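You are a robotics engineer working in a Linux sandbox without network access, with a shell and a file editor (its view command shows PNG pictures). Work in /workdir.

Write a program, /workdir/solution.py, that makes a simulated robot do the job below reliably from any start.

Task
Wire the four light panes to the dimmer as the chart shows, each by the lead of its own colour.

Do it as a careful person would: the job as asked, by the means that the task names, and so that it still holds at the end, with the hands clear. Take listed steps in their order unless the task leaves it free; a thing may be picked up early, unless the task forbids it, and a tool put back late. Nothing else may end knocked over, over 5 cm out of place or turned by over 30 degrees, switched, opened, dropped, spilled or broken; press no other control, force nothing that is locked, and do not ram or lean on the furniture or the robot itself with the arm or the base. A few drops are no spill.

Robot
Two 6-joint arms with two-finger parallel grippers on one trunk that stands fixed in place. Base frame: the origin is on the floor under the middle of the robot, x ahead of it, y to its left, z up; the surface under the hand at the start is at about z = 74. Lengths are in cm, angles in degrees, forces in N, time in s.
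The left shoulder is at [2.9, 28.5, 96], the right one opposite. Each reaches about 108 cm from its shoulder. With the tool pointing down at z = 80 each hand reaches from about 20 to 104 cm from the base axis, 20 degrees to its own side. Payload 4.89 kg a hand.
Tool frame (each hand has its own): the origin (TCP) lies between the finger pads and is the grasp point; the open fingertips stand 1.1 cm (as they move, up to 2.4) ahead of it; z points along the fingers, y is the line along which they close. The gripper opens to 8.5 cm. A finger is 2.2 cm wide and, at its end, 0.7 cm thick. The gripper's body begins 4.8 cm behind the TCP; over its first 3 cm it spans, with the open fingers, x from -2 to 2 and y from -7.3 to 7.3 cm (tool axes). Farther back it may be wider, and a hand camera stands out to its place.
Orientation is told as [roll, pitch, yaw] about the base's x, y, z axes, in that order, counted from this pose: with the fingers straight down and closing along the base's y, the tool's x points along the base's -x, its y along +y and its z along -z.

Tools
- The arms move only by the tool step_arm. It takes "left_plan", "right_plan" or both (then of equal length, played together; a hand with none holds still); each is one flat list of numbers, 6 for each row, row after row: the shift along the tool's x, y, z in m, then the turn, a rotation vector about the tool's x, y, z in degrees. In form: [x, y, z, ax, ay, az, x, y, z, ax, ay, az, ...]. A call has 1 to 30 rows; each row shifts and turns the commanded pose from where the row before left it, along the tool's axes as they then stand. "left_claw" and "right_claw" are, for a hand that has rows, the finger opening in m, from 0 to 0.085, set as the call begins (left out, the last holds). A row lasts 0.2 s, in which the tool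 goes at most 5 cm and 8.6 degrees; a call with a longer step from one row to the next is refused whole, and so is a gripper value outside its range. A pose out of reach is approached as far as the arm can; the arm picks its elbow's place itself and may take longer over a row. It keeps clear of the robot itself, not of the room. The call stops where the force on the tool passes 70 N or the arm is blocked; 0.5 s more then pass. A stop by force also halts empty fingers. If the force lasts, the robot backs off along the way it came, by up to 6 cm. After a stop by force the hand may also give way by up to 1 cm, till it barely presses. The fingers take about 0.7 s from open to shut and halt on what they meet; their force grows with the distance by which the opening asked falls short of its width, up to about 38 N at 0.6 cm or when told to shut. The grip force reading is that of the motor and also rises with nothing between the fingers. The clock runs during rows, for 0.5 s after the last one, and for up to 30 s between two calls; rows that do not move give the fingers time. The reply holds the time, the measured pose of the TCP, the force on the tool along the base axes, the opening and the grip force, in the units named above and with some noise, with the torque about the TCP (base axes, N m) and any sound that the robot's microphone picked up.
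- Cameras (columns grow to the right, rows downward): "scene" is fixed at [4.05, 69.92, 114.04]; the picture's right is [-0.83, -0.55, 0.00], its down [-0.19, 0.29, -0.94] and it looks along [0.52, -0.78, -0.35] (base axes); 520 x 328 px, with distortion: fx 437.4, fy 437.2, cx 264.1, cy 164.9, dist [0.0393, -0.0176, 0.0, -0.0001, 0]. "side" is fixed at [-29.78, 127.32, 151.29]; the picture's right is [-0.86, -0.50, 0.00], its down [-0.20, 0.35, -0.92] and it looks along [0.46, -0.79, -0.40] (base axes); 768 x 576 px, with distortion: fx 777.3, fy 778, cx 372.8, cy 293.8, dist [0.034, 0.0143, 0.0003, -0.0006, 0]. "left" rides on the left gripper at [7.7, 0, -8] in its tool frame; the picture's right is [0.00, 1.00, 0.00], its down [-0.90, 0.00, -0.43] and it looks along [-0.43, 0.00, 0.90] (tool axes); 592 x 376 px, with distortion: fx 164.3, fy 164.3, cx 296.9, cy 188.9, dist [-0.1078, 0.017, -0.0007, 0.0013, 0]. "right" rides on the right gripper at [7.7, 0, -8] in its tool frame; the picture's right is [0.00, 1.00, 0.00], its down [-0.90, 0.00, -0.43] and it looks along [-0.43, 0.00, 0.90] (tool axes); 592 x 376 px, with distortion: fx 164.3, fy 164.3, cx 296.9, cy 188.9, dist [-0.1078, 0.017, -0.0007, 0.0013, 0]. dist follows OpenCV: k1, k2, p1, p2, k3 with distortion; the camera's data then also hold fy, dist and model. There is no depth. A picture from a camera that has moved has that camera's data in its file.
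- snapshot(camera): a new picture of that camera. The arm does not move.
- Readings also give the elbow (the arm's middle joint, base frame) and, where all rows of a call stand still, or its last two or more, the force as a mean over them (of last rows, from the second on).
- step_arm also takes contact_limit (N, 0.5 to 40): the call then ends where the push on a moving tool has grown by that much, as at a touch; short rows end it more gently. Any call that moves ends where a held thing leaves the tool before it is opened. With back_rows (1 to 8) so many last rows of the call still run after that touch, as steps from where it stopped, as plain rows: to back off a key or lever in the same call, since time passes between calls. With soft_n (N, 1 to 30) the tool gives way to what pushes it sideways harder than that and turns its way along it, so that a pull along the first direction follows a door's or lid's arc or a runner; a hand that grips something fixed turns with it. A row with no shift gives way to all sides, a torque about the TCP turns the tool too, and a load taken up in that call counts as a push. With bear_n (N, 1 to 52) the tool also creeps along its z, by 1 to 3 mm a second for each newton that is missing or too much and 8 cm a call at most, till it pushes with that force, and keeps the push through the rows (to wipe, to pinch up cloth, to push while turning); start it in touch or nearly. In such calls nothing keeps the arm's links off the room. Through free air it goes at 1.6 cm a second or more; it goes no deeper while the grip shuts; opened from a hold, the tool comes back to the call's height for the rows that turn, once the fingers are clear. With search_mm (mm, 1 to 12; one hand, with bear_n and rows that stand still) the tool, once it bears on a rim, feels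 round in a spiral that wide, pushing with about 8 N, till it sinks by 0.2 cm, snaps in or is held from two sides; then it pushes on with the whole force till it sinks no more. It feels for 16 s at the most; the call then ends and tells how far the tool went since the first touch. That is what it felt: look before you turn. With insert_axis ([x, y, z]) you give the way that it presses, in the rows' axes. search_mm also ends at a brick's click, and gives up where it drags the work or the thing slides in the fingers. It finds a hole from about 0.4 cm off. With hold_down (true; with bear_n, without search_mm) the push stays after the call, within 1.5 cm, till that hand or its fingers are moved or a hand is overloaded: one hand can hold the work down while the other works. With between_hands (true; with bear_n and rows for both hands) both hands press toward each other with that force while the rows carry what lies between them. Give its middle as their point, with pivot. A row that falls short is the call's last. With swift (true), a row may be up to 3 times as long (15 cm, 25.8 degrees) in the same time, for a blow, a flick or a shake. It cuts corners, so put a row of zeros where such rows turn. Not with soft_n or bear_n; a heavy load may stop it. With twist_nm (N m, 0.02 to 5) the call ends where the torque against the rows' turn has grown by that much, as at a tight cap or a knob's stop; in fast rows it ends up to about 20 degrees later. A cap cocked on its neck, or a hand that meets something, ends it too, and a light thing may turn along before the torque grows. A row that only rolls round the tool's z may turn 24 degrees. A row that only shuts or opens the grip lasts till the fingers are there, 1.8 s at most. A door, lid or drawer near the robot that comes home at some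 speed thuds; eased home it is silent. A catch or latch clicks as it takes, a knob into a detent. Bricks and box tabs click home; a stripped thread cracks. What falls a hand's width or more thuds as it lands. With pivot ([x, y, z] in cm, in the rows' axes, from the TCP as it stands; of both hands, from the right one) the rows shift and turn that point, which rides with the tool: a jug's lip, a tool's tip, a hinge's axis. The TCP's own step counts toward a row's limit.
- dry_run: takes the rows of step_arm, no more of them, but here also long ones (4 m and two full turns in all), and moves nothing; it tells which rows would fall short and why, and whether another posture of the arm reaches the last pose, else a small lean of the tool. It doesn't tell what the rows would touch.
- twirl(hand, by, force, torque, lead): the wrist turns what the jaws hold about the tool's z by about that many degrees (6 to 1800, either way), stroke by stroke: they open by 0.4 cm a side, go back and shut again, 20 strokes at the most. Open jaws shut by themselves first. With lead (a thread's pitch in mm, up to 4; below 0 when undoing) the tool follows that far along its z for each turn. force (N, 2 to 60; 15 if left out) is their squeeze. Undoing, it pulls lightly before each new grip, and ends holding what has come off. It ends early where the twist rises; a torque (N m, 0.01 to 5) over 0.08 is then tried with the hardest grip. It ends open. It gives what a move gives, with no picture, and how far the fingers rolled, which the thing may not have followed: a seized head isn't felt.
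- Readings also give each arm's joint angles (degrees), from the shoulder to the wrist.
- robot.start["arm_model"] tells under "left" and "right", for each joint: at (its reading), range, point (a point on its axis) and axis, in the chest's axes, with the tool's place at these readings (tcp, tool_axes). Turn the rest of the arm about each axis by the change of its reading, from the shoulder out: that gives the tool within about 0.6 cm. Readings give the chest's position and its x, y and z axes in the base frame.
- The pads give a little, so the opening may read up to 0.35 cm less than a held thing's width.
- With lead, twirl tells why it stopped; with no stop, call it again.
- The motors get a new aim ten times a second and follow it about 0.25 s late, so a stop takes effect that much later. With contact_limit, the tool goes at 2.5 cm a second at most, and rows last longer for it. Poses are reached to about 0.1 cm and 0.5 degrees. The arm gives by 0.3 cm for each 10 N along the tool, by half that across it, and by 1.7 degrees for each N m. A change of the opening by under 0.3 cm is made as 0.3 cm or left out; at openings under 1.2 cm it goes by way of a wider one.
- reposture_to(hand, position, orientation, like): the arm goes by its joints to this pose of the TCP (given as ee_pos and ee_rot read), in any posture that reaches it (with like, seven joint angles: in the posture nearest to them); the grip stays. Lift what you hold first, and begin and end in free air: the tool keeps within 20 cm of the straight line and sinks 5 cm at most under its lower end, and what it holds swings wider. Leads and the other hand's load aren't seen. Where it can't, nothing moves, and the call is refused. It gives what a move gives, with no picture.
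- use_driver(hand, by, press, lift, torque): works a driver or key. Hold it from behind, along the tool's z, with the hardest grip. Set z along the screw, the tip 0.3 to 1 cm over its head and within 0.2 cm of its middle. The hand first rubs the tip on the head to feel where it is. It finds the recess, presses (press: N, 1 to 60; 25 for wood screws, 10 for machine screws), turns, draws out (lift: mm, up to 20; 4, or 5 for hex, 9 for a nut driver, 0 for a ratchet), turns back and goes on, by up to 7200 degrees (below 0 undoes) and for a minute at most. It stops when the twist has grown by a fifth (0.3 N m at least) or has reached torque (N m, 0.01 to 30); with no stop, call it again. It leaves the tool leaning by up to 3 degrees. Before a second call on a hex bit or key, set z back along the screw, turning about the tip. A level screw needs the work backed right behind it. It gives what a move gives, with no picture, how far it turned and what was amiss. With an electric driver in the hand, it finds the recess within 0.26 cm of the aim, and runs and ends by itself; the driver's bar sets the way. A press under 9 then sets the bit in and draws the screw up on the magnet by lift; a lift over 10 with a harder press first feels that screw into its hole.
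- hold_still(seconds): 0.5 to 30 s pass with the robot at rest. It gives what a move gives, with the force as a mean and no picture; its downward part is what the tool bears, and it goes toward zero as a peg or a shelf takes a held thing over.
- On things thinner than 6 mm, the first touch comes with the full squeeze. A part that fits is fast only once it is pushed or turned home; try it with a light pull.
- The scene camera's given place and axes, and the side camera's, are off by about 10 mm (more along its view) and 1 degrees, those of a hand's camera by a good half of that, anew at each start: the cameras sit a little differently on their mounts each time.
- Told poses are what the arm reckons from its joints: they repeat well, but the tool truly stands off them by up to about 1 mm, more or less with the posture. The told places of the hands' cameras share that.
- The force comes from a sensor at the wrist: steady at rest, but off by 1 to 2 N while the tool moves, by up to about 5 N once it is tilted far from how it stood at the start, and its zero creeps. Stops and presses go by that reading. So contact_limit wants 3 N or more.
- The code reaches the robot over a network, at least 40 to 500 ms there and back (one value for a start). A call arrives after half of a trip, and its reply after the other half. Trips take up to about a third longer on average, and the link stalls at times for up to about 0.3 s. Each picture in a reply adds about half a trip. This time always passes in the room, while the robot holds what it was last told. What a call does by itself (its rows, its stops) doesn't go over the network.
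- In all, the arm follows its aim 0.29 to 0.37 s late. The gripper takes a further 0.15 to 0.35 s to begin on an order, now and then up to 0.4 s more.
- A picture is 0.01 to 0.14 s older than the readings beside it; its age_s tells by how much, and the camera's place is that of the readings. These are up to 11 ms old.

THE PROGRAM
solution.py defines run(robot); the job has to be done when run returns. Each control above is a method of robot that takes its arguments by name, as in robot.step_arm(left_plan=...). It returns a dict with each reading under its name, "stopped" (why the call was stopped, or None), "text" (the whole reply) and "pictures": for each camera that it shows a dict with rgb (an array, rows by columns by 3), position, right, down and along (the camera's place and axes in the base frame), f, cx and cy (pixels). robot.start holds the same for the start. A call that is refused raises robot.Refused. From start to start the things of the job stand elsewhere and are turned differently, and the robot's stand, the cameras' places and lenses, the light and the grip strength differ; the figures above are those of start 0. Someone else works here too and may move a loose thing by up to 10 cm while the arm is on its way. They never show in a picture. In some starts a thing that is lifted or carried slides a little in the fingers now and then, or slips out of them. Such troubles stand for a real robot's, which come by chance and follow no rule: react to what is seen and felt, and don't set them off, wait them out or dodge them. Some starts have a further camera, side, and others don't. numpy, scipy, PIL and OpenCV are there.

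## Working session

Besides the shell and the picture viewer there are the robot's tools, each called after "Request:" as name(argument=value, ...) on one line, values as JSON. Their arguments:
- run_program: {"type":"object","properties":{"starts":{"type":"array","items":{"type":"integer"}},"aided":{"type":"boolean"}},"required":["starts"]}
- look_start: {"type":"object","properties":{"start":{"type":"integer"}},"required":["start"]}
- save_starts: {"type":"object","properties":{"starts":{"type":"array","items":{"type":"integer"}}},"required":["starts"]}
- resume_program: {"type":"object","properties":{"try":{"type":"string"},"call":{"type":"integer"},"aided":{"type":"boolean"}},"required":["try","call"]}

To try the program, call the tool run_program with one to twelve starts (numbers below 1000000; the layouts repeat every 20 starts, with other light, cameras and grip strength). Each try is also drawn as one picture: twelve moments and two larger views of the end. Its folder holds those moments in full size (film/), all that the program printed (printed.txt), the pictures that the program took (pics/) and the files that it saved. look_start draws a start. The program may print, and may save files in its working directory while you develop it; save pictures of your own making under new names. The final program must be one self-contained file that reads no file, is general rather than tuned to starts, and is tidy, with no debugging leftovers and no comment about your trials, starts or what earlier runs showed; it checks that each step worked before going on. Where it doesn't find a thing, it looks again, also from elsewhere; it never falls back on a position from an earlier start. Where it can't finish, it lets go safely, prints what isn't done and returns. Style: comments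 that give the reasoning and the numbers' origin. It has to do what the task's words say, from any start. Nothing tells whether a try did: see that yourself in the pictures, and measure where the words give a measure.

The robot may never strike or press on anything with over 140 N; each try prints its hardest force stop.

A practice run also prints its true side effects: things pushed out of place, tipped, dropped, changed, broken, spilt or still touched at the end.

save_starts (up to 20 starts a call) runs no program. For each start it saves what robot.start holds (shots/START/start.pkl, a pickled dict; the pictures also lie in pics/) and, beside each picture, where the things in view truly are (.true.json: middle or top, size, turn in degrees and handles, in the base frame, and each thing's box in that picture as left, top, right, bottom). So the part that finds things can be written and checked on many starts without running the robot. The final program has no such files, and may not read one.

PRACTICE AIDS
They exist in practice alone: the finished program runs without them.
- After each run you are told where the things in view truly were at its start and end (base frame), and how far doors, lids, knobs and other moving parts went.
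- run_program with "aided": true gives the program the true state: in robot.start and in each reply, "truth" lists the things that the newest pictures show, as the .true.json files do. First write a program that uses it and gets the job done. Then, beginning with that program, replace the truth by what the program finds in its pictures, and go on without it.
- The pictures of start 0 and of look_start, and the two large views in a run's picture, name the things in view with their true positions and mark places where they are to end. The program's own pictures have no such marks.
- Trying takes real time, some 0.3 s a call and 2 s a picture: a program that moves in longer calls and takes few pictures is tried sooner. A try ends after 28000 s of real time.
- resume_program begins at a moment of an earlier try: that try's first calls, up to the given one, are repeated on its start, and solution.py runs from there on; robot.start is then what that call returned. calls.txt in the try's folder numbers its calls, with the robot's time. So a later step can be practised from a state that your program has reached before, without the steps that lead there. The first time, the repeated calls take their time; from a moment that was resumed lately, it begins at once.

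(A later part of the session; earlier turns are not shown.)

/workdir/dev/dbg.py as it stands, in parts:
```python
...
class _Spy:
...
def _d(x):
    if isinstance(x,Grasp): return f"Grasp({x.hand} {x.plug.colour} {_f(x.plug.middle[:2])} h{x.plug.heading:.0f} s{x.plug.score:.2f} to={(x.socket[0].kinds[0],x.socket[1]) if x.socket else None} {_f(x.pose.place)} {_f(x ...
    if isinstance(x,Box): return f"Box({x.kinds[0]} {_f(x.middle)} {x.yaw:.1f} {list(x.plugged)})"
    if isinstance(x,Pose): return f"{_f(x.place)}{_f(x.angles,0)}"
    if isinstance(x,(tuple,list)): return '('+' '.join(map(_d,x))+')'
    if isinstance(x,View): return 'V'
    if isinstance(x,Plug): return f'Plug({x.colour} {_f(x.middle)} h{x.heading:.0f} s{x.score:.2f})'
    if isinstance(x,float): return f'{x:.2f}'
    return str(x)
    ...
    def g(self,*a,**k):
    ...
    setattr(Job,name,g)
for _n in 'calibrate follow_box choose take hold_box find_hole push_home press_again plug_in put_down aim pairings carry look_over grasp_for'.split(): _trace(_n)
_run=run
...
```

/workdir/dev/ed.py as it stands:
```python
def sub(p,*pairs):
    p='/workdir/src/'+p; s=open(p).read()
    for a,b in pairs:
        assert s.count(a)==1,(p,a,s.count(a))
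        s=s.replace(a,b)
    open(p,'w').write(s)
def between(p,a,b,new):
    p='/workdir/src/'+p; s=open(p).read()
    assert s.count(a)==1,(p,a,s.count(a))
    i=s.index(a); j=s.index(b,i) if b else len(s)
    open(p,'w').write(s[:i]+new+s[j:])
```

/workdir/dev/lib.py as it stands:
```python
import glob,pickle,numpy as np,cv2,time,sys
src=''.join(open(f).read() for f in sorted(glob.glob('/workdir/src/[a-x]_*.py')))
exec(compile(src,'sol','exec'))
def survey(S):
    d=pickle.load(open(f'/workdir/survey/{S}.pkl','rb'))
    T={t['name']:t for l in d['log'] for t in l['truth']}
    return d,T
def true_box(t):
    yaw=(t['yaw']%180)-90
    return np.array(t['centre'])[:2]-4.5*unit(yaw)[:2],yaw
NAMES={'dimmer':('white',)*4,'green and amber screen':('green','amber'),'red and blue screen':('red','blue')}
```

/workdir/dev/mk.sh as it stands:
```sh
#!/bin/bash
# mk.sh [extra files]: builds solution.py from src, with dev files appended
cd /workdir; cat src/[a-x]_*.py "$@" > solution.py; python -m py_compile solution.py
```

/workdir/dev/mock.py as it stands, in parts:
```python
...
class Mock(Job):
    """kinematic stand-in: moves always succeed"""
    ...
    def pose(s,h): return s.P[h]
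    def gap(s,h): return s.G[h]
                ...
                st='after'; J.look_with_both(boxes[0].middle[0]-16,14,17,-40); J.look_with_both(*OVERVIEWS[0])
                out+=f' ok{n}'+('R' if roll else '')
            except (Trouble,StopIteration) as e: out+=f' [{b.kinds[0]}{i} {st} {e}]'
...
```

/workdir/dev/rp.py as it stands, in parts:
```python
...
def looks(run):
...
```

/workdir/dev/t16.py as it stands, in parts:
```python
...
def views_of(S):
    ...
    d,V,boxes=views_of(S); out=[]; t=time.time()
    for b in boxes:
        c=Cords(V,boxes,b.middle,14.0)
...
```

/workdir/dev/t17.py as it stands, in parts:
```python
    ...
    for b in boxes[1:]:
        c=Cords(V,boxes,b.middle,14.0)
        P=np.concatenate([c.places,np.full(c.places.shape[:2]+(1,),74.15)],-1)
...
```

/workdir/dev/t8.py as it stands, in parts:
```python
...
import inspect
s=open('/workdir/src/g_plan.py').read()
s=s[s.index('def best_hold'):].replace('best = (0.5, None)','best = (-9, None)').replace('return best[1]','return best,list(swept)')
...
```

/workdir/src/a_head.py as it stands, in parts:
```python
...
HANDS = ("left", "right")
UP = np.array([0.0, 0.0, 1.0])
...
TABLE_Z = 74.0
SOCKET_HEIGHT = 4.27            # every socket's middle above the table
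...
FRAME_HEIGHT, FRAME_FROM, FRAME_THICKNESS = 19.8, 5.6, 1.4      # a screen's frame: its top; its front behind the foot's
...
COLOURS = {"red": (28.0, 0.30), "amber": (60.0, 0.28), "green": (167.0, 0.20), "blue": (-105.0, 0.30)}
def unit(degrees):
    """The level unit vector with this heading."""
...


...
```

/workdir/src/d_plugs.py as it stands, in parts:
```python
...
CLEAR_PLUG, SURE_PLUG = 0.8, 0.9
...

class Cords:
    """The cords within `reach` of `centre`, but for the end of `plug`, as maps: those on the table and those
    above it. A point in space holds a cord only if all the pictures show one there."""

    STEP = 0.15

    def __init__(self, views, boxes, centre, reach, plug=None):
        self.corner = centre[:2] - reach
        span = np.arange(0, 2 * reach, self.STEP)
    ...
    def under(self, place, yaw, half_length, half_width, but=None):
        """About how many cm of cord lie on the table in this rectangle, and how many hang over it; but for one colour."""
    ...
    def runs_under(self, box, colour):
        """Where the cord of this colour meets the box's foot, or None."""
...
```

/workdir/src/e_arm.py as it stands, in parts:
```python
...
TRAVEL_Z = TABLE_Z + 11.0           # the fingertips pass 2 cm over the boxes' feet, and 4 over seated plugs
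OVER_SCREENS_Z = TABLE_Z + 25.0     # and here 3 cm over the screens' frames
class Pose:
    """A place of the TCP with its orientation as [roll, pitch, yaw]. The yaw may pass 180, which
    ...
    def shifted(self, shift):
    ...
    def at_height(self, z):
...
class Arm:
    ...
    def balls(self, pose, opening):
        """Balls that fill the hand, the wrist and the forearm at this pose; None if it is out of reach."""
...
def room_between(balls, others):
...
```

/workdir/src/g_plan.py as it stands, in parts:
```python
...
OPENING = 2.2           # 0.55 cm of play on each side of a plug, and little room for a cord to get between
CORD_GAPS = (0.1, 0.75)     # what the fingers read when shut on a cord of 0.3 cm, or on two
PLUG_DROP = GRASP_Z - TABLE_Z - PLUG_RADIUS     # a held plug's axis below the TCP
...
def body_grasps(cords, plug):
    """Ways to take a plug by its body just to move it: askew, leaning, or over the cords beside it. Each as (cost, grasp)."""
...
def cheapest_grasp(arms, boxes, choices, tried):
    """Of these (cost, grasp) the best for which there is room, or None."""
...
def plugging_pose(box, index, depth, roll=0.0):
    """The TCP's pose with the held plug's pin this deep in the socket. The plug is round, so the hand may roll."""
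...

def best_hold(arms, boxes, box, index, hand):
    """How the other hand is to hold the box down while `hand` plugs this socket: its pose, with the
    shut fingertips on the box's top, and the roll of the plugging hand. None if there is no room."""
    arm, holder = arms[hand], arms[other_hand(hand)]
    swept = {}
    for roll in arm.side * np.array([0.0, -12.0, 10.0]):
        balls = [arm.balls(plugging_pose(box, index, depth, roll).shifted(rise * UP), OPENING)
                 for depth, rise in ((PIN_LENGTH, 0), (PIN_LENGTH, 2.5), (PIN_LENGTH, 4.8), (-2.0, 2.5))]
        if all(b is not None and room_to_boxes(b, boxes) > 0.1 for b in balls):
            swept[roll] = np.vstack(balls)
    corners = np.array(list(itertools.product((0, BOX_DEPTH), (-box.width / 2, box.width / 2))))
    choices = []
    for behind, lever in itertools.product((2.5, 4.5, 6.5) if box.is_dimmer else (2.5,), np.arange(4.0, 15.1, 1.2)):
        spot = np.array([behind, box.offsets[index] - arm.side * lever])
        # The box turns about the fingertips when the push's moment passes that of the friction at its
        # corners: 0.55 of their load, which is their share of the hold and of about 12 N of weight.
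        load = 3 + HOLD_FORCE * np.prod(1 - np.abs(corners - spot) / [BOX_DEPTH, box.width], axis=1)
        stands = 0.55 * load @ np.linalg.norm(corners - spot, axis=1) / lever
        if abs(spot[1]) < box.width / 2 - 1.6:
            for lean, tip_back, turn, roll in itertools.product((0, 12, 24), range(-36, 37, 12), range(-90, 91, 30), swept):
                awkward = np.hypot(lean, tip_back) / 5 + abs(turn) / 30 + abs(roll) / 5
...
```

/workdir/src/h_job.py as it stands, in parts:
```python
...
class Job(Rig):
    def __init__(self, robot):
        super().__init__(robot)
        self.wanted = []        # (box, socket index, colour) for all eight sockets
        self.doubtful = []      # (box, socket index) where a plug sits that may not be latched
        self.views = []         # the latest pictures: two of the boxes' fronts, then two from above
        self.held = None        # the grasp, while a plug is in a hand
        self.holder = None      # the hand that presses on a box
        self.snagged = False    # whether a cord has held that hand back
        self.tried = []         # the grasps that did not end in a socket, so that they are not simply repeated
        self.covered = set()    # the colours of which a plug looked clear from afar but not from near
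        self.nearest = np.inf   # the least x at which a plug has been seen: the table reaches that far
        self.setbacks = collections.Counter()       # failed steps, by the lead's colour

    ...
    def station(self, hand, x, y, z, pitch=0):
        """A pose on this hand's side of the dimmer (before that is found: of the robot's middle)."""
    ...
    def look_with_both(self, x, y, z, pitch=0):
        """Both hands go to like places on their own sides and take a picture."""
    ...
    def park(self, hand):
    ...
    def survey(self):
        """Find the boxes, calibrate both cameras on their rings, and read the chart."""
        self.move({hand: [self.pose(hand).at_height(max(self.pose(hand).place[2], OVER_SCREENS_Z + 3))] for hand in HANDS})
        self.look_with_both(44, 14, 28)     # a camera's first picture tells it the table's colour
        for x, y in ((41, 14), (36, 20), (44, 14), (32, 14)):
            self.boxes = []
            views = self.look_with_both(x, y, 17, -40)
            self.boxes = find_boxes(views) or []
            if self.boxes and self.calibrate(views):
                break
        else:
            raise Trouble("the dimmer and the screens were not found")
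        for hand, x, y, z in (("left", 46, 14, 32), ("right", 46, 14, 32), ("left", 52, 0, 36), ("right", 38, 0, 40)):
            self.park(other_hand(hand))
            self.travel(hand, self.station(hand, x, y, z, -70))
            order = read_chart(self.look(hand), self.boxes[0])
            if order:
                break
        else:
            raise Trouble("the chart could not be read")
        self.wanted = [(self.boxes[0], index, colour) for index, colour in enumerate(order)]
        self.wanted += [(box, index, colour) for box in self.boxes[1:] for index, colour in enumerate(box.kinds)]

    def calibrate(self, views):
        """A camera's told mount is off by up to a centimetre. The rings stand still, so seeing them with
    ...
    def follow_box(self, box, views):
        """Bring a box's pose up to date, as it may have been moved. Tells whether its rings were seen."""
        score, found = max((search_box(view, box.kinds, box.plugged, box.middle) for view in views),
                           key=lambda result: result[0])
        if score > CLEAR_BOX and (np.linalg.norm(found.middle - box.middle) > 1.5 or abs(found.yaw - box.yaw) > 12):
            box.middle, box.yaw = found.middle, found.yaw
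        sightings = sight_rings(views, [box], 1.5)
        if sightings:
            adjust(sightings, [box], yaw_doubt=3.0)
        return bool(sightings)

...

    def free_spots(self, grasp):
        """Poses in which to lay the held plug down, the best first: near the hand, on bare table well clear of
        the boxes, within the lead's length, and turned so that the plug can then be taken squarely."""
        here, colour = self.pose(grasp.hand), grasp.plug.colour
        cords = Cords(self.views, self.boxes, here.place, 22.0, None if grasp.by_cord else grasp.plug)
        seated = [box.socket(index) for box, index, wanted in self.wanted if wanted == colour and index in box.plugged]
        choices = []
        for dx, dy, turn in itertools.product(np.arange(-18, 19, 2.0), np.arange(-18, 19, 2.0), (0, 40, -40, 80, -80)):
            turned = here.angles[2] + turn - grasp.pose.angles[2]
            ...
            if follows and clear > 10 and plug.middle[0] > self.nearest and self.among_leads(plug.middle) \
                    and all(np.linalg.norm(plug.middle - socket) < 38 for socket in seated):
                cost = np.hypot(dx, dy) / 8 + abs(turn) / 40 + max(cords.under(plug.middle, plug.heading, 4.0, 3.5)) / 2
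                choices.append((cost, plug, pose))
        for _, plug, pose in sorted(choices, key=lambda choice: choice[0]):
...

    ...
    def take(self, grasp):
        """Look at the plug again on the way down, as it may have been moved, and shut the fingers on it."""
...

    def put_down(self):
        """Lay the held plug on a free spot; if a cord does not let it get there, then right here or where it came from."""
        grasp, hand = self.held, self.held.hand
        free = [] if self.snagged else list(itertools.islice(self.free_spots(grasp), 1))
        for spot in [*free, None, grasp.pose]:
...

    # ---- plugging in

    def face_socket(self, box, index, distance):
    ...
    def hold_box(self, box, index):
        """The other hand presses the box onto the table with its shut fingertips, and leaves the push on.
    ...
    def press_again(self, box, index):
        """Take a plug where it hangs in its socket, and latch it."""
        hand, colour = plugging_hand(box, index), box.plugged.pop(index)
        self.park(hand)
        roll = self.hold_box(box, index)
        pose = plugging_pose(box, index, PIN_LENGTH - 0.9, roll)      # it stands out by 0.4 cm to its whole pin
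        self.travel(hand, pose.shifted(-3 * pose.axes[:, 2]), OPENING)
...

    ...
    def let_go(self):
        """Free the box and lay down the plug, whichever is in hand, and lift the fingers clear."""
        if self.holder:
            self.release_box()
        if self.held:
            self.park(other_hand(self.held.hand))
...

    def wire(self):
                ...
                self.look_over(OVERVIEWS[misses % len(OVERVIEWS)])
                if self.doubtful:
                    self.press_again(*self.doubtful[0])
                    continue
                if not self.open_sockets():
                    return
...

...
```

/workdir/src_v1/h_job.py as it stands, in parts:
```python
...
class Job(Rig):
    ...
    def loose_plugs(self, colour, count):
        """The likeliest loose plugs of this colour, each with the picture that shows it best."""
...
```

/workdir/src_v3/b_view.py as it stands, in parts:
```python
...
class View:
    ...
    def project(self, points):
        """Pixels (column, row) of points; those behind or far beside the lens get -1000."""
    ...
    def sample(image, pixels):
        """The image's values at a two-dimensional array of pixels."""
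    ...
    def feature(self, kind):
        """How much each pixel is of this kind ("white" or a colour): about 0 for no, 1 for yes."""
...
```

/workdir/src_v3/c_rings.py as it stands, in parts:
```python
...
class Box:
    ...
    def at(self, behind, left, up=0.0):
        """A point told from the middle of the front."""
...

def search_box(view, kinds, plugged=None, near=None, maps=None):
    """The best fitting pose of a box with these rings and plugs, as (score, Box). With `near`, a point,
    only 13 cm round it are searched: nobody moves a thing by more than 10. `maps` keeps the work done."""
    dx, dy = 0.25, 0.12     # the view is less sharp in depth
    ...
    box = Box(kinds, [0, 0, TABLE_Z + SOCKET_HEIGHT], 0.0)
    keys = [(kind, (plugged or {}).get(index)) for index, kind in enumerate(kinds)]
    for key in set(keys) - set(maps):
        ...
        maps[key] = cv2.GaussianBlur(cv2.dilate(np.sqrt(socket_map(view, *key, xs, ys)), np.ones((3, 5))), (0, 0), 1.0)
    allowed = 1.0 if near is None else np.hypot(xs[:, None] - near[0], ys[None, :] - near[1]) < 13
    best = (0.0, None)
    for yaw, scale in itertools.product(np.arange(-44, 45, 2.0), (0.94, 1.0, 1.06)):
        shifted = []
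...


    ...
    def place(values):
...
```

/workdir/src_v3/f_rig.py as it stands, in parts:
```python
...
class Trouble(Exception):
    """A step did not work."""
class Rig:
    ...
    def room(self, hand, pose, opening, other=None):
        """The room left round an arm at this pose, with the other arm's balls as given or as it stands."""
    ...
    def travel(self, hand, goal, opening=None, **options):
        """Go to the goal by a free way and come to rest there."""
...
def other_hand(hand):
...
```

View /tmp/a.png

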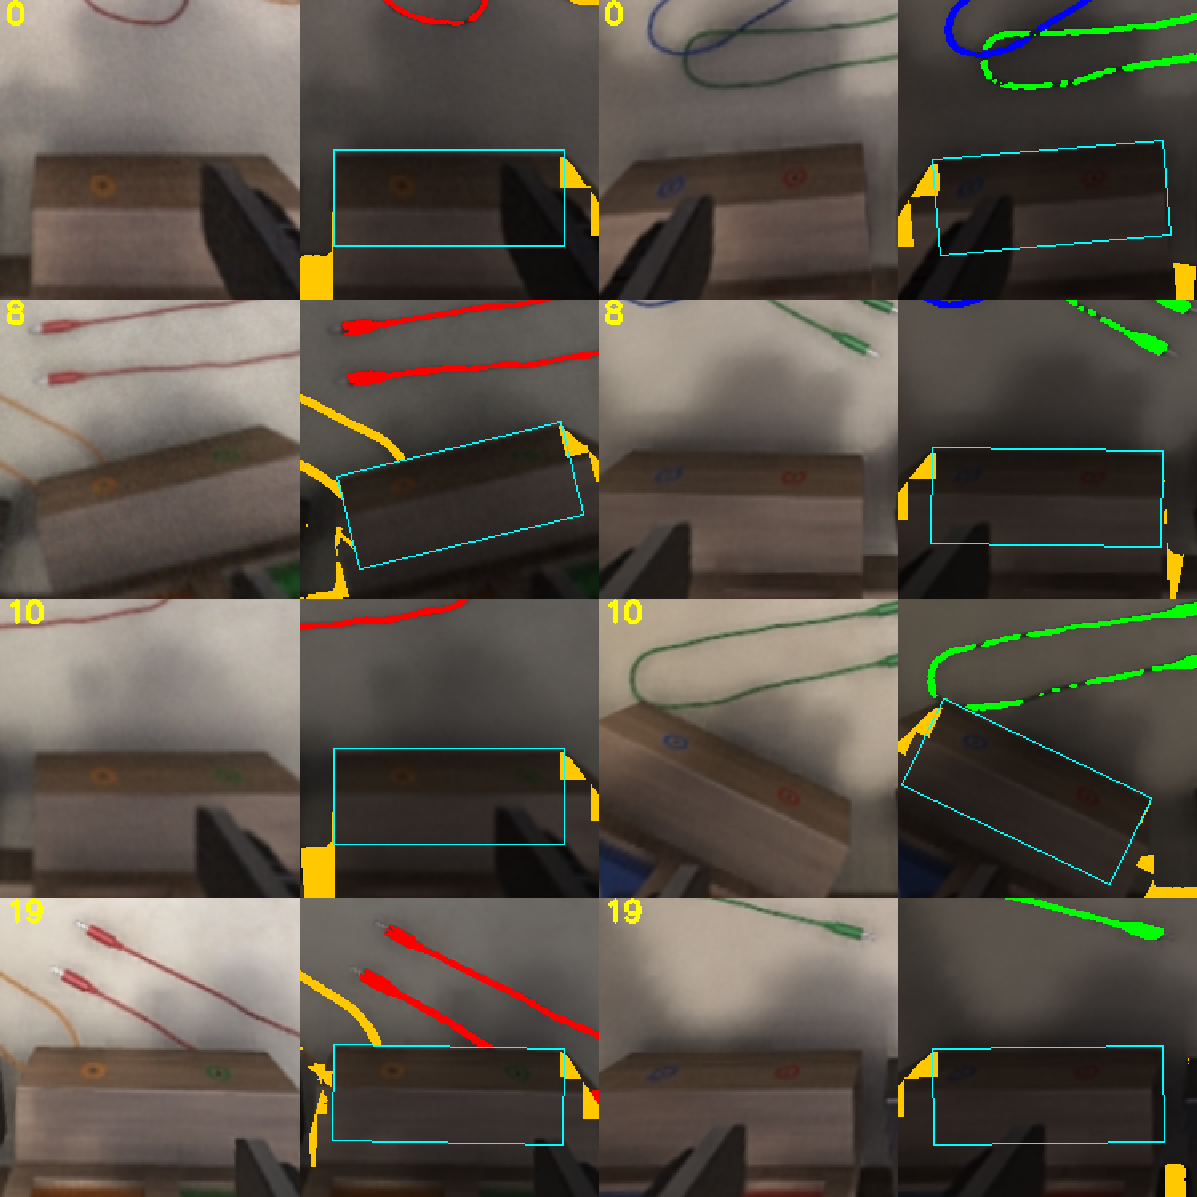

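```bash
cd /workdir; cat > /tmp/e.py <<'EOF'
from ed import *
between('d_plugs.py','    def runs_under','    def stretches','''    def runs_under(self, box, colour):
        """Where the cord of this colour meets the box's front, or None."""
        behind, left = ((self.places - box.middle[:2]) @ unit(box.yaw + turn)[:2] for turn in (0, 90))
        _, pieces = cv2.connectedComponents(cv2.dilate(self.low[colour].astype(np.uint8), np.ones((4, 4))))
        # The map ends up to 0.3 cm short of a box. The wood's edge may pass for a cord, but does not lead away from it.
        meets = self.low[colour] & (np.abs(behind) < 0.5) & (np.abs(left) < box.width / 2 + 0.3) & np.isin(pieces, pieces[behind < -2.0])
        return np.array([*self.places[meets].mean(0), TABLE_Z]) if meets.any() else None

''')
EOF
PYTHONPATH=dev python /tmp/e.py; cd dev; python t16.py; cat > t18.py <<'EOF'
from rp import *
for run in sys.argv[1:]:
    out=[]
    for views,boxes,*_ in looks(run):
        done={c for b in boxes for c in b.plugged.values()}
        for b in boxes[1:]:
            c=Cords(views,boxes,b.middle,13.0)
            for col in COLOURS:
                p=c.runs_under(b,col)
                if p is not None: out.append(f"{views[0].call}:{b.kinds[0]}:{col}{'(seated)' if col in done else ''}")
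    print(run,out,flush=True)
EOF
python t18.py $(cd ../runs; ls -d 017_* | grep -v start8)
```

```text
0 [] 1.6
1 [] 1.4
2 [] 1.4
3 [] 1.4
4 [] 1.4
5 [('green', 'red', [52.2, 21.2])] 1.4
6 [] 1.4
7 [('green', 'red', [54.0, 12.5])] 1.3
8 [('green', 'amber', [53.1, 18.1])] 1.4
9 [] 1.4
10 [('red', 'green', [48.3, -31.5])] 1.5
11 [] 1.5
12 [] 1.4
13 [] 1.7
14 [('red', 'green', [55.3, -25.5])] 1.6
15 [] 1.7
16 [('white', 'red', [58.1, 10.4]), ('green', 'red', [60.3, 20.7])] 1.8
17 [] 1.5
18 [] 1.5
19 [('white', 'amber', [53.2, 2.8]), ('green', 'red', [54.0, 21.7]), ('green', 'amber', [53.8, 11.6])] 1.5
017_start1 []
017_start10 ['37:red:green', '79:red:green', '122:red:green', '165:red:amber', '165:red:green(seated)', '186:red:amber', '230:red:amber', '267:red:amber', '311:red:amber(seated)', '347:red:amber(seated)', '377:red:amber(seated)', '396:red:amber(seated)', '531:red:amber(seated)', '543:red:amber(seated)', '561:red:amber(seated)', '580:red:amber(seated)', '599:red:amber(seated)', '617:red:amber(seated)', '648:red:amber(seated)', '677:red:amber(seated)', '706:red:amber(seated)', '735:red:amber(seated)', '778:red:amber(seated)', '797:red:amber(seated)', '826:red:amber(seated)', '845:red:amber(seated)', '866:red:amber(seated)', '884:red:amber(seated)', '903:red:amber(seated)', '921:red:amber(seated)', '952:red:amber(seated)', '974:red:amber(seated)', '992:red:amber(seated)', '1021:red:amber(seated)', '1040:red:amber(seated)', '1058:red:amber(seated)', '1076:red:amber(seated)']
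017_start11 ['80:green:red(seated)', '309:red:green', '351:red:green(seated)', '370:red:green(seated)']
017_start12 ['37:red:green']
017_start13 []
017_start14 ['37:red:green', '82:red:green', '144:red:green']
017_start15 []
017_start16 ['37:green:red', '87:green:red']
017_start4 []
017_start6 []
017_start9 []
```

```bash
cd /workdir; cat > /tmp/e.py <<'EOF'
from ed import *
sub('c_rings.py',
('''def search_box(view, kinds, plugged=None, near=None, maps=None):
    """The best fitting pose of a box with these rings and plugs, as (score, Box). With `near`, a point,
    only 13 cm round it are searched: nobody moves a thing by more than 10. `maps` keeps the work done."""''',
'''def search_box(view, kinds, known=None, maps=None):
    """The best fitting pose of a box with these rings, as (score, Box). A `known` box is looked for, with its
    plugs, only 13 cm round its last place: nobody moves a thing by more than 10. `maps` keeps the work done."""'''),
('''(plugged or {}).get(index))''','''known and known.plugged.get(index))'''),
('''    allowed = 1.0 if near is None else np.hypot(xs[:, None] - near[0], ys[None, :] - near[1]) < 13
''','''    allowed = np.hypot(xs[:, None] - known.middle[0], ys[None, :] - known.middle[1]) < 13 if known else 1.0
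'''),
('np.arange(-44, 45, 2.0), (0.94','np.arange(-44, 45, 2.0) + (known.yaw if known else 0.0), (0.94'))
sub('g_plan.py',('''def best_hold(''','''def frame_grips(arms, boxes, screen):
    """The hand on this screen's side, and its poses astride the middle of the frame, where the upright bar is."""
    hand = "left" if screen.middle[1] > boxes[0].middle[1] else "right"
    top = screen.at(FRAME_FROM + FRAME_THICKNESS / 2, 0.0, FRAME_HEIGHT - SOCKET_HEIGHT)
    return hand, [Pose(top, [0, 0, screen.yaw + turn * arms[hand].side]) for turn in (-90, 90)]


def best_hold('''))
sub('h_job.py',
('''        self.snagged = False    # whether a cord has held that hand back
''','''        self.lifter = None      # the hand that holds a screen up
        self.pinned = []        # (screen, colour) for each try that is left to draw a lead from under a screen
'''),
('''        self.holder = None      # the hand that presses on a box
''','''        self.snagged = False    # whether a cord holds that hand back
        self.holder = None      # the hand that presses on a box
'''),
('''for index, colour in enumerate(box.kinds)]
''','''for index, colour in enumerate(box.kinds)]
        self.pinned = 3 * list(itertools.product(self.boxes[1:], COLOURS))      # any, until it is seen to lie free
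'''),
('''        score, found = max((search_box(view, box.kinds, box.plugged, box.middle) for view in views),
                           key=lambda result: result[0])
''','''        score, found = max((search_box(view, box.kinds, box) for view in views), key=lambda result: result[0])
'''),
('''    def free_spots(self, grasp):
        """Poses in which to lay the held plug down, the best first: near the hand, on bare table well clear of
        the boxes, within the lead's length, and turned so that the plug can then be taken squarely."""
''','''    def free_spots(self, grasp, away):
        """Poses in which to lay the held plug down, the best first: on bare table well clear of the boxes, within the
        lead's length, turned so that the plug can then be taken squarely, and near the hand or well `away` from a place."""
'''),
('''        choices = []
        for dx, dy, turn in itertools.product(''','''        # A lead is 60 cm long. But where a plug is only guessed at, the cord may have been taken anywhere.
        leashes = [(socket, 38 if grasp.plug.score > CLEAR_PLUG else np.linalg.norm(grasp.pose.place - socket) + 2) for socket in seated]
        choices = []
        for dx, dy, turn in itertools.product('''),
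('''                    and all(np.linalg.norm(plug.middle - socket) < 38 for socket in seated):
                cost = np.hypot(dx, dy) / 8 + abs(turn) / 40 + max(cords.under(plug.middle, plug.heading, 4.0, 3.5)) / 2
''','''                    and all(np.linalg.norm(pose.place - socket) < length for socket, length in leashes):
                cost = np.hypot(dx, dy) / 8 + abs(turn) / 40 + max(cords.under(plug.middle, plug.heading, 4.0, 3.5)) / 2
                if away is not None:
                    cost -= np.linalg.norm(plug.middle - away) / 2
'''),
('''    def put_down(self):''','''    def put_down(self, away=None):'''),
('self.free_spots(grasp), 1)','self.free_spots(grasp, away), 1)'),
('''    # ---- plugging in
''','''    # ---- a lead under a screen

    def next_pinned(self):
        """A lead that runs under a screen, as (screen, colour, place), or None. A cord cannot slide under one,
        so a lead that has once been seen to lie free is not checked again."""
        cords = {screen: Cords(self.views, self.boxes, screen.middle, 13.0) for screen in dict(self.pinned)}
        places = {(screen, colour): cords[screen].runs_under(screen, colour) for screen, colour in self.pinned}
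        self.pinned = [pair for pair in self.pinned if places[pair] is not None]
        return (*self.pinned[0], places[self.pinned.pop(0)]) if self.pinned else None

    def draw_out(self, screen, colour, place):
        """A screen that stands on a cord is dragged along with it, so one hand lifts the screen a little while
        the other draws the lead out. The plug nearer to that place is on the strand that runs farther under."""
        lifter, grips = frame_grips(self.arms, self.boxes, screen)
        choices = [(cost + np.linalg.norm(plug.middle - place) / 5, grasp)
                   for plug in loose_plugs(self.views, colour, self.boxes)[:2] if plug.score > CLEAR_PLUG
                   for cost, grasp in body_grasps(Cords(self.views, self.boxes, plug.middle, 7.0, plug), plug) if grasp.hand != lifter]
        grasp = cheapest_grasp(self.arms, self.boxes, choices, self.tried)
        if grasp is None:
            raise Trouble("a lead that runs under a screen cannot be taken")
        self.take(grasp)
        self.snagged = True
        self.lift_screen(lifter, max(grips, key=lambda pose: min(self.room(lifter, pose, FRAME_OPENING), 1.0)))
        self.snagged = False
        self.put_down(place)

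    def lift_screen(self, hand, pose):
        self.travel(hand, pose.at_height(OVER_SCREENS_Z), FRAME_OPENING)
        self.lifter = hand
        if self.move({hand: [pose]}, rest=1, contact_limit=5):
            raise Trouble("the screen's frame is not where it was expected")
        self.grip(hand, 0.0)
        if abs(self.gap(hand) - FRAME_THICKNESS) > 0.5:
            raise Trouble("the fingers did not take the screen's frame")
        self.move({hand: [pose.shifted(1.4 * UP)]}, step=0.3, rest=2)       # a cord's thickness, and the arm's sag, to spare
        if self.force(hand)[2] > -3:
            raise Trouble("the screen did not come up")

    def release_screen(self):
        hand, self.lifter = self.lifter, None
        if self.gap(hand) < FRAME_OPENING - 1:
            self.move({hand: [self.pose(hand).at_height(TABLE_Z + FRAME_HEIGHT - 0.6)]}, step=0.2, contact_limit=5)
            self.grip(hand, FRAME_OPENING)
        self.move({hand: [self.pose(hand).at_height(OVER_SCREENS_Z)]}, step=1.5)

    # ---- plugging in
'''),
('''        """Free the box and lay down the plug, whichever is in hand, and lift the fingers clear."""
''','''        """Free the box and lay down the plug, whichever is in hand, and lift the fingers clear."""
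        if self.lifter:
            self.release_screen()
'''),
('''                if self.doubtful:
                    self.press_again(*self.doubtful[0])
                    continue
''','''                pinned = self.next_pinned()
                if pinned:
                    self.draw_out(*pinned)
                    continue
                if self.doubtful:
                    self.press_again(*self.doubtful[0])
                    continue
'''),
('''        self.park(hand)
        roll = self.hold_box(box, index)
''','''        self.park(other_hand(hand))
        self.travel(hand, plugging_pose(box, index, -8.0).at_height(TRAVEL_Z + 3), OPENING)
        roll = self.hold_box(box, index)
'''))
sub('g_plan.py',('''CORD_GAPS = ''','''FRAME_OPENING = 4.5     # 1.5 cm of play on each side of a screen's frame, which leans where it stands on a cord
CORD_GAPS = '''))
EOF
PYTHONPATH=dev python /tmp/e.py; sed -i "s/look_over grasp_for'.split/look_over grasp_for draw_out lift_screen release_screen'.split/" dev/dbg.py; sed -i "s/    if isinstance(x,View): return 'V'/    if isinstance(x,View): return 'V'\n    if isinstance(x,np.ndarray): return _f(x,1)/" dev/dbg.py; dev/mk.sh dev/dbg.py
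cat > dev/mock2.py <<'EOF'
from mock import *
from t16 import views_of
class M2(Mock):
    def aim(s,g): return g
    def settle(s,*a): pass
    def force(s,h): return np.array([0,0,-10. if s.lifter==h else 45])
    def grip(s,h,o): s.G[h]=o if o else (1.3 if s.lifter==h else 1.08)
    def move(s,routes,*a,**o):
        for h,r in routes.items():
            if r: print('      ',h,[(p.place.round().tolist(),round(p.angles[2])) for p in r[-1:]]) if V else 0
        return Mock.move(s,routes,*a,**o)
V=0
for S in map(int,sys.argv[1:]):
    d,views,boxes=views_of(S); J=M2(d['start']); J.boxes=boxes; J.views=views
    J.wanted=[(boxes[0],i,c) for i,c in enumerate(['red','green','blue','amber'])]+[(b,i,c) for b in boxes[1:] for i,c in enumerate(b.kinds)]
    J.nearest=min(p.middle[0] for c in COLOURS for p in loose_plugs(views,c,boxes) if p.score>.85)
    J.pinned=list(itertools.product(boxes[1:],COLOURS))
    while True:
        J.P={h:J.station(h,47,14,24,0) for h in HANDS}; J.G={h:8.5 for h in HANDS}
        p=J.next_pinned()
        if not p: break
        try:
            J.draw_out(*p); g=J.tried[-1]; l=J.lifter
            print(S,p[1],p[2].round(1),'grasp',g.hand,g.pose.place.round(1),g.pose.angles.round(),'->',J.P[g.hand].place.round(1),J.P[g.hand].angles.round(),'lifter',J.P[l].angles.round(),'room',round(room_between(J.arms[l].balls(J.P[l],1.4),J.arms[g.hand].balls(g.pose,1.1)),1),'nearest',round(J.nearest,1))
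            J.let_go(); J.look_with_both(boxes[0].middle[0]-16,14,17,-40)
        except Trouble as e: print(S,p[1],'TROUBLE',e); J.lifter=J.held=None
EOF
cd dev; python mock2.py 5 7 8 10 12 14 16 19
```

```text
5 red [52.2 21.4 74. ] grasp right [49.2  7.7 76.5] [ 0.  0. 87.] -> [ 35.2 -10.3  76.6] [ 0.  0. 87.] lifter [  0.   0. -68.] room 8.8 nearest 25.8
7 red [54.  12.5 74. ] grasp right [46.7  5.4 76.5] [ 0.  0. 75.] -> [28.7  3.4 76.6] [ 0.  0. 75.] lifter [  0.   0. -79.] room 10.3 nearest 27.9
8 amber [52.9 18.6 74. ] grasp right [41.3 -0.6 76.5] [ 0.  0. 58.] -> [27.3 -8.6 76.6] [ 0.  0. 58.] lifter [  0.   0. -76.] room 19.2 nearest 27.2
10 green [ 48.3 -31.5  74. ] grasp left [ 43.8 -10.2  76.5] [  0.   0. -80.] -> [35.8  7.8 76.6] [  0.   0. -80.] lifter [ 0.  0. 64.] room 10.3 nearest 25.6
16 red [60.3 20.6 74. ] grasp right [49.3  0.9 76.5] [ 0.  0. 74.] -> [ 43.3 -17.1  76.6] [ 0.  0. 74.] lifter [  0.   0. -86.] room 17.5 nearest 33.4
19 red [54.  21.8 74. ] grasp right [47.5 10.6 76.5] [ 0.  0. 62.] -> [29.5 -1.4 76.6] [ 0.  0. 62.] lifter [  0.   0. -91.] room 4.0 nearest 28.5
19 amber [53.8 11.5 74. ] grasp right [39.  -6.8 76.5] [ 0.  0. 52.] -> [ 37.  -24.8  76.6] [ 0.  0. 92.] lifter [  0.   0. -91.] room 21.5 nearest 28.5
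```

```bash
cd /workdir/dev; sed -i 's/b.middle,14.0/b.middle,13.0/' t17.py; python t17.py 14 12 5 16
```

```text
(no output)
```

View /tmp/a.png

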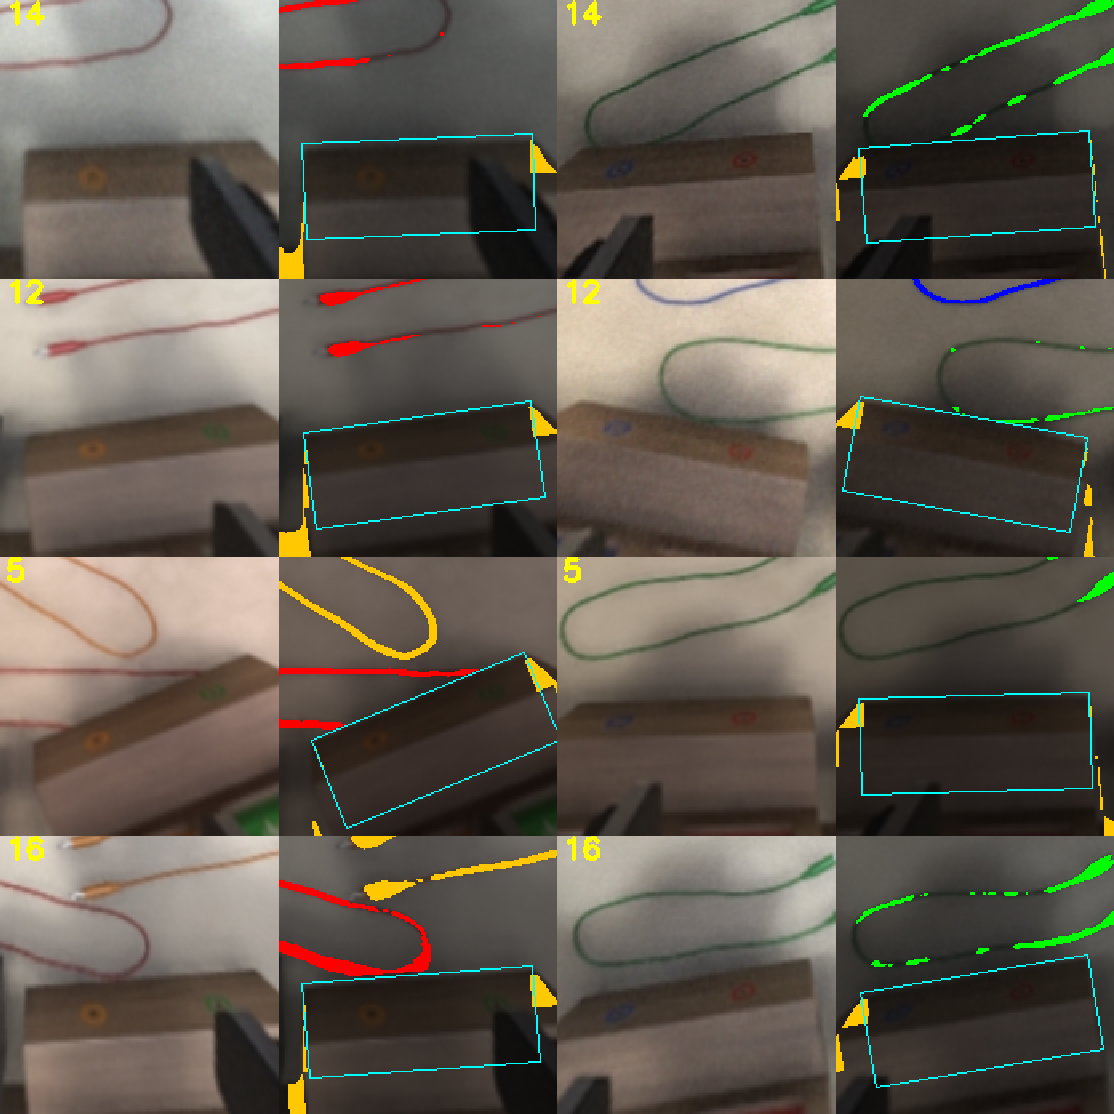

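```bash
cd /workdir; cat > /tmp/e.py <<'EOF'
from ed import *
sub('h_job.py',('''        cords = {screen: Cords(self.views, self.boxes, screen.middle, 13.0) for screen in dict(self.pinned)}
''','''        # The cords still lie flat, so the nearest picture from above tells all; the far ones miss a cord in the shade.
        cords = {screen: Cords([min(self.views[2:], key=lambda view: np.linalg.norm(view.place - screen.middle))],
                               self.boxes, screen.middle, 13.0) for screen in self.boxes[1:]}
'''))
EOF
PYTHONPATH=dev python /tmp/e.py; cd dev; sed -i 's/c=Cords(V,boxes,b.middle,13.0)/c=Cords([V[2] if b.middle[1]>0 else V[3]],boxes,b.middle,13.0)/' t17.py; sed -i 's/c=Cords(V,boxes,b.middle,14.0)/c=Cords([V[2] if b.middle[1]>0 else V[3]],boxes,b.middle,13.0)/; s/for b in boxes:/for b in boxes[1:]:/' t16.py;  sed -i 's/c=Cords(views,boxes/c=Cords([views[2] if b.middle[1]>0 else views[3]],boxes/; s/in looks(run):/in itertools.islice(looks(run),2):/' t18.py; python t16.py; python t18.py $(cd ../runs; ls -d 017_* 016_* | grep -v start8);  python t17.py 14 12 5 0
```

```text
0 [] 0.3
1 [] 0.3
2 [] 0.2
3 [] 0.2
4 [] 0.2
5 [('green', 'red', [52.0, 21.8])] 0.2
6 [] 0.2
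7 [('green', 'red', [52.7, 18.9])] 0.2
8 [('green', 'amber', [52.9, 18.5])] 0.2
9 [] 0.2
10 [('red', 'green', [48.3, -31.7])] 0.2
11 [] 0.3
12 [('red', 'green', [52.7, -19.9])] 0.2
13 [] 0.2
14 [('red', 'green', [55.7, -28.2])] 0.2
15 [] 0.3
16 [] 0.2
17 [] 0.2
18 [] 0.2
19 [('green', 'red', [54.0, 21.8]), ('green', 'amber', [53.8, 11.5])] 0.2
016_start1 []
016_start2 []
016_start3 []
016_start5 ['37:green:red', '74:green:red(seated)']
016_start6 []
016_start7 ['37:green:red', '72:green:red(seated)']
017_start1 ['79:green:green(seated)']
017_start10 ['37:red:green', '79:red:green']
017_start11 ['80:green:red(seated)']
017_start12 ['37:red:green', '80:red:green']
017_start13 []
017_start14 ['37:red:green', '82:red:green']
017_start15 []
017_start16 []
017_start4 []
017_start6 []
017_start9 []
```

View /tmp/a.png

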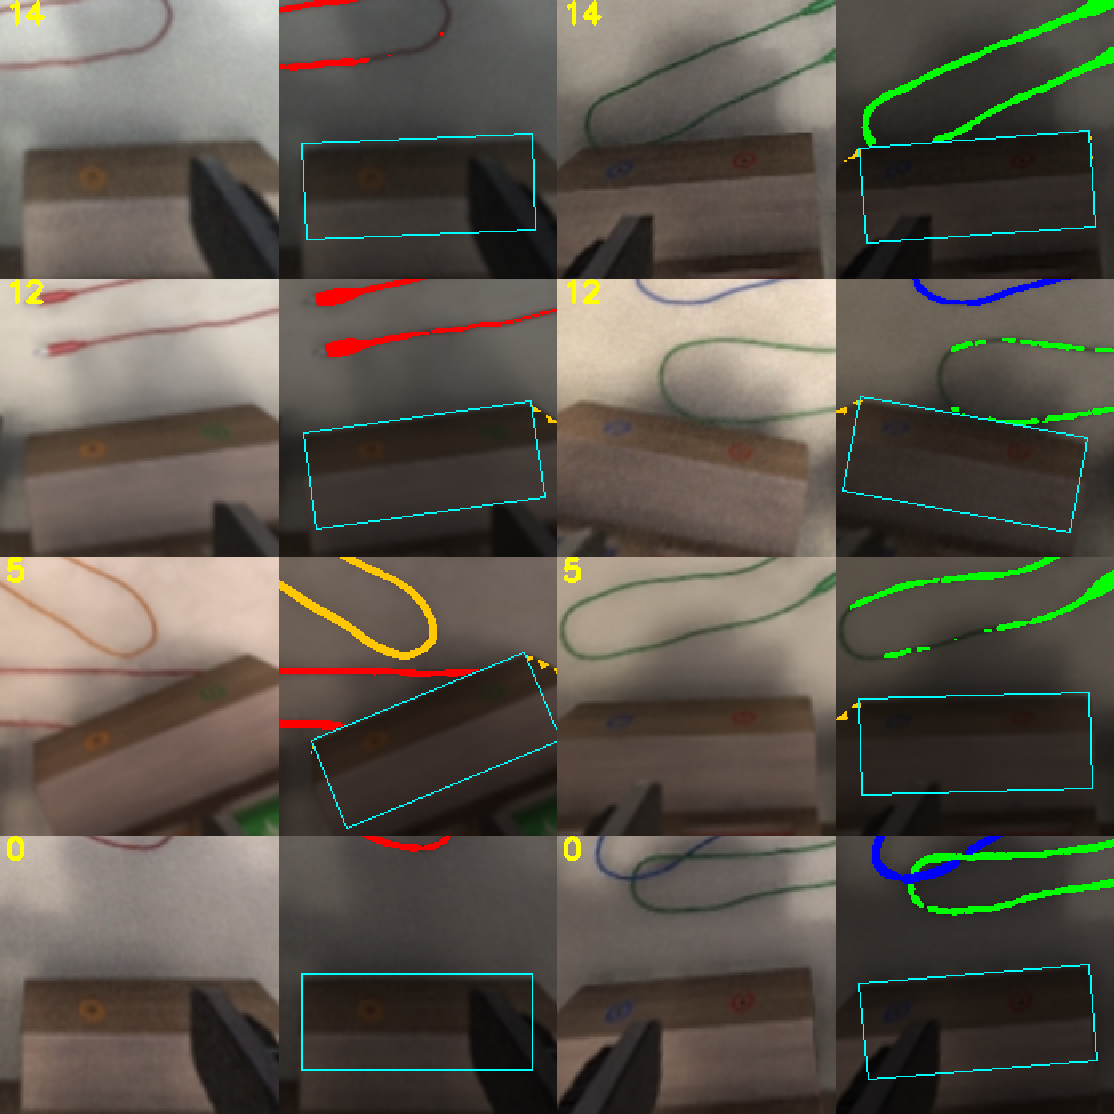

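```bash
cd /workdir/dev; cat > t19.py <<'EOF'
from t16 import *
from rp import looks
import lib,rp
def sets():
    for S in range(20):
        d,V,b=views_of(S); yield f'L{S}',V,b
    for run in sorted(glob.glob('/workdir/runs/01[67]_*')):
        run=run.split('/')[-1]
        if run!='017_start8':
            v,b,*_=next(looks(run)); yield run,v,b
for name,V,boxes in sets():
    out=''
    for b in boxes[1:]:
        v=V[2] if b.middle[1]>0 else V[3]
        # strongest feature along the strip 0.5..2 cm before the front: min over depth of the max along the front
        bh,lf=np.meshgrid(np.arange(-2,-0.45,.15),np.arange(-11,11,.1),indexing='ij')
        P=b.middle+bh[...,None]*unit(b.yaw)+lf[...,None]*unit(b.yaw+90); P[...,2]=74.15
        out+=' | '+' '.join(f"{c[0]}{v.sample(cv2.dilate(v.feature(c),np.ones((2,2))),v.project(P)+.5).max(1).min():.2f}" for c in COLOURS)
    print(f'{name:12s}',out)
EOF
python t19.py
```

```text
L0            | r0.02 a0.01 g0.04 b0.06 | r0.04 a0.05 g0.02 b0.02
L1            | r0.02 a0.02 g0.02 b0.04 | r0.06 a0.10 g0.03 b0.04
L2            | r0.00 a0.00 g0.02 b0.06 | r0.06 a0.07 g0.01 b0.03
L3            | r0.01 a0.01 g0.01 b0.05 | r0.06 a0.10 g0.02 b0.04
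L4            | r0.01 a0.01 g0.01 b0.03 | r0.05 a0.07 g0.02 b0.01
L5            | r0.35 a0.10 g0.01 b0.03 | r0.06 a0.09 g0.01 b0.01
L6            | r0.00 a0.00 g0.02 b0.05 | r0.04 a0.05 g0.02 b0.06
L7            | r0.28 a0.08 g0.03 b0.03 | r0.05 a0.06 g0.02 b0.00
L8            | r0.10 a0.34 g0.04 b0.05 | r0.06 a0.08 g0.00 b0.00
L9            | r0.02 a0.03 g0.04 b0.07 | r0.05 a0.11 g0.02 b0.03
L10           | r0.01 a0.02 g0.03 b0.05 | r0.05 a0.08 g0.31 b0.02
L11           | r0.03 a0.03 g0.03 b0.03 | r0.05 a0.07 g0.01 b0.01
L12           | r0.01 a0.02 g0.02 b0.04 | r0.06 a0.09 g0.26 b0.05
L13           | r0.04 a0.05 g0.01 b0.00 | r0.06 a0.09 g0.01 b0.01
L14           | r0.02 a0.02 g0.03 b0.04 | r0.04 a0.05 g0.30 b0.05
L15           | r0.02 a0.03 g0.02 b0.07 | r0.05 a0.11 g0.03 b0.05
L16           | r0.27 a0.05 g0.01 b0.02 | r0.06 a0.08 g0.03 b0.03
L17           | r0.02 a0.03 g0.04 b0.08 | r0.04 a0.07 g0.05 b0.05
L18           | r0.01 a0.01 g0.01 b0.04 | r0.05 a0.07 g0.01 b0.03
L19           | r0.44 a0.48 g0.00 b0.05 | r0.06 a0.08 g0.00 b0.03
016_start1    | r0.06 a0.08 g0.02 b0.04 | r0.01 a0.02 g0.02 b0.03
016_start2    | r0.05 a0.07 g0.00 b0.03 | r0.00 a0.00 g0.02 b0.07
016_start3    | r0.07 a0.09 g0.01 b0.03 | r0.00 a0.00 g0.02 b0.05
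016_start5    | r0.05 a0.09 g0.01 b0.01 | r0.33 a0.08 g0.01 b0.04
016_start6    | r0.03 a0.04 g0.02 b0.06 | r0.00 a0.00 g0.02 b0.05
016_start7    | r0.05 a0.06 g0.02 b0.00 | r0.28 a0.07 g0.02 b0.04
017_start1    | r0.07 a0.09 g0.03 b0.04 | r0.01 a0.02 g0.02 b0.04
017_start10   | r0.04 a0.07 g0.31 b0.03 | r0.01 a0.02 g0.03 b0.05
017_start11   | r0.05 a0.07 g0.01 b0.03 | r0.02 a0.02 g0.04 b0.04
017_start12   | r0.06 a0.10 g0.24 b0.06 | r0.01 a0.02 g0.02 b0.05
017_start13   | r0.04 a0.04 g0.01 b0.03 | r0.02 a0.03 g0.02 b0.01
017_start14   | r0.05 a0.06 g0.30 b0.05 | r0.02 a0.03 g0.04 b0.05
017_start15   | r0.05 a0.12 g0.02 b0.05 | r0.01 a0.02 g0.01 b0.07
017_start16   | r0.05 a0.07 g0.03 b0.02 | r0.30 a0.05 g0.02 b0.02
017_start4    | r0.05 a0.06 g0.02 b0.01 | r0.01 a0.01 g0.01 b0.03
017_start6    | r0.02 a0.03 g0.02 b0.07 | r0.00 a0.00 g0.02 b0.06
017_start9    | r0.05 a0.10 g0.02 b0.04 | r0.02 a0.03 g0.03 b0.06
```

```bash
cd /workdir; cat > /tmp/e.py <<'EOF'
from ed import *
between('d_plugs.py','    def runs_under','    def stretches','')
sub('d_plugs.py',('''class Cords:''','''def runs_under(view, box, colour):
    """Where a cord of this colour crosses the table right up to the box's front, or None."""
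    out, left = np.meshgrid(np.arange(0.4, 2.0, 0.15), np.arange(-box.width / 2 - 0.2, box.width / 2 + 0.3, 0.1), indexing="ij")
    points = box.at(-out[..., None], left[..., None], 0.15 - SOCKET_HEIGHT)
    strip = view.sample(cv2.dilate(view.feature(colour), np.ones((2, 2))), view.project(points) + 0.5)
    # Each line along the front has to meet it. A cord gives over 0.24, bare table under 0.12.
    return points[0, strip[0].argmax()] if strip.max(1).min() > 0.17 else None


class Cords:'''))
between('h_job.py','        # The cords still lie flat','        self.pinned = [pair for pair','''        # The far camera sees too little of a cord in a screen's shade.
        places = {(screen, colour): runs_under(min(self.views[2:], key=lambda view: np.linalg.norm(view.place - screen.middle)),
                                               screen, colour) for screen, colour in self.pinned}
''')
EOF
PYTHONPATH=dev python /tmp/e.py; dev/mk.sh dev/dbg.py; cd dev; python mock2.py 0 1 2 3 4 5 6 7 8 9 10 11 12 13 14 15 16 17 18 19 2>&1 | cut -c1-200 &
cd /workdir/dev; python - <<'EOF'
import re
s=open('mock.py').read()
if "st='again'" not in s:
    s=s.replace("                out+=f' ok{n}'","""                st='again'; J.shut_on=lambda g:setattr(J,'held',g); J.press_again(b,i)
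                out+=f' ok{n}'""")
    open('mock.py','w').write(s)
EOF
timeout 560 python mock.py 0 4 5 8 10 17 19; wait
```

```text
 0 ok2R ok4R ok4R ok2R ok2 ok2 ok2 ok2 12
 4 ok4 ok4R ok4R ok4R ok2 ok2 ok2 ok2 14
 5 ok4R ok4R ok4 ok2 ok2 ok2 ok2 ok2 10
 8 ok2R ok2R ok4 ok2R ok2 ok2 ok2 ok2 12
10 ok2R ok4 ok2R ok2R ok2 ok2 ok2 ok2 10
17 ok2R ok4R ok4 ok2R ok2 ok2 ok2 ok2 11
19 ok2R ok4R ok4R ok2 ok2 ok2 ok2 ok2 14
5 red [54.4 15.7 74.3] grasp right [49.2  7.7 76.5] [ 0.  0. 87.] -> [31.2 -8.3 76.6] [ 0.  0. 87.] lifter [  0.   0. -68.] room 8.8 nearest 25.8
7 red [53.9 12.7 74.3] grasp right [46.7  5.4 76.5] [ 0.  0. 75.] -> [28.7  3.4 76.6] [ 0.  0. 75.] lifter [  0.   0. -79.] room 10.3 nearest 27.9
8 amber [52.8 18.4 74.2] grasp right [41.3 -0.6 76.5] [ 0.  0. 58.] -> [27.3 -8.6 76.6] [ 0.  0. 58.] lifter [  0.   0. -76.] room 19.2 nearest 27.2
10 green [ 48.3 -31.3  74.2] grasp left [ 43.8 -10.2  76.5] [  0.   0. -80.] -> [35.8  7.8 76.6] [  0.   0. -80.] lifter [ 0.  0. 64.] room 10.3 nearest 25.6
12 green [ 52.5 -20.1  74.1] grasp left [43.5 -3.7 76.5] [  0.   0. -64.] -> [39.5 12.3 76.6] [  0.   0. -64.] lifter [ 0.  0. 79.] room 14.4 nearest 27.9
14 green [ 55.5 -26.1  74.2] grasp left [47.4 -9.9 76.5] [  0.   0. -66.] -> [33.4  8.1 76.6] [  0.   0. -66.] lifter [ 0.  0. 94.] room 8.5 nearest 32.8
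16 red [60.4 20.  74.2] grasp right [49.3  0.9 76.5] [ 0.  0. 74.] -> [ 43.3 -17.1  76.6] [ 0.  0. 74.] lifter [  0.   0. -86.] room 17.5 nearest 33.4
19 red [53.9 21.6 74.3] grasp right [47.5 10.6 76.5] [ 0.  0. 62.] -> [29.5 -1.4 76.6] [ 0.  0. 62.] lifter [  0.   0. -91.] room 4.0 nearest 28.5
19 amber [53.7 11.5 74.3] grasp right [39.  -6.8 76.5] [ 0.  0. 52.] -> [ 37.  -24.8  76.6] [ 0.  0. 92.] lifter [  0.   0. -91.] room 21.5 nearest 28.5
```

```bash
cd /workdir; cat > dev/w3.py <<'EOF'

def _stop(self,*a):
    self.setbacks['x']=99; raise Trouble('test ends')
Job.choose=_stop
EOF
dev/mk.sh dev/dbg.py dev/w3.py
```

```text
(no output)
```

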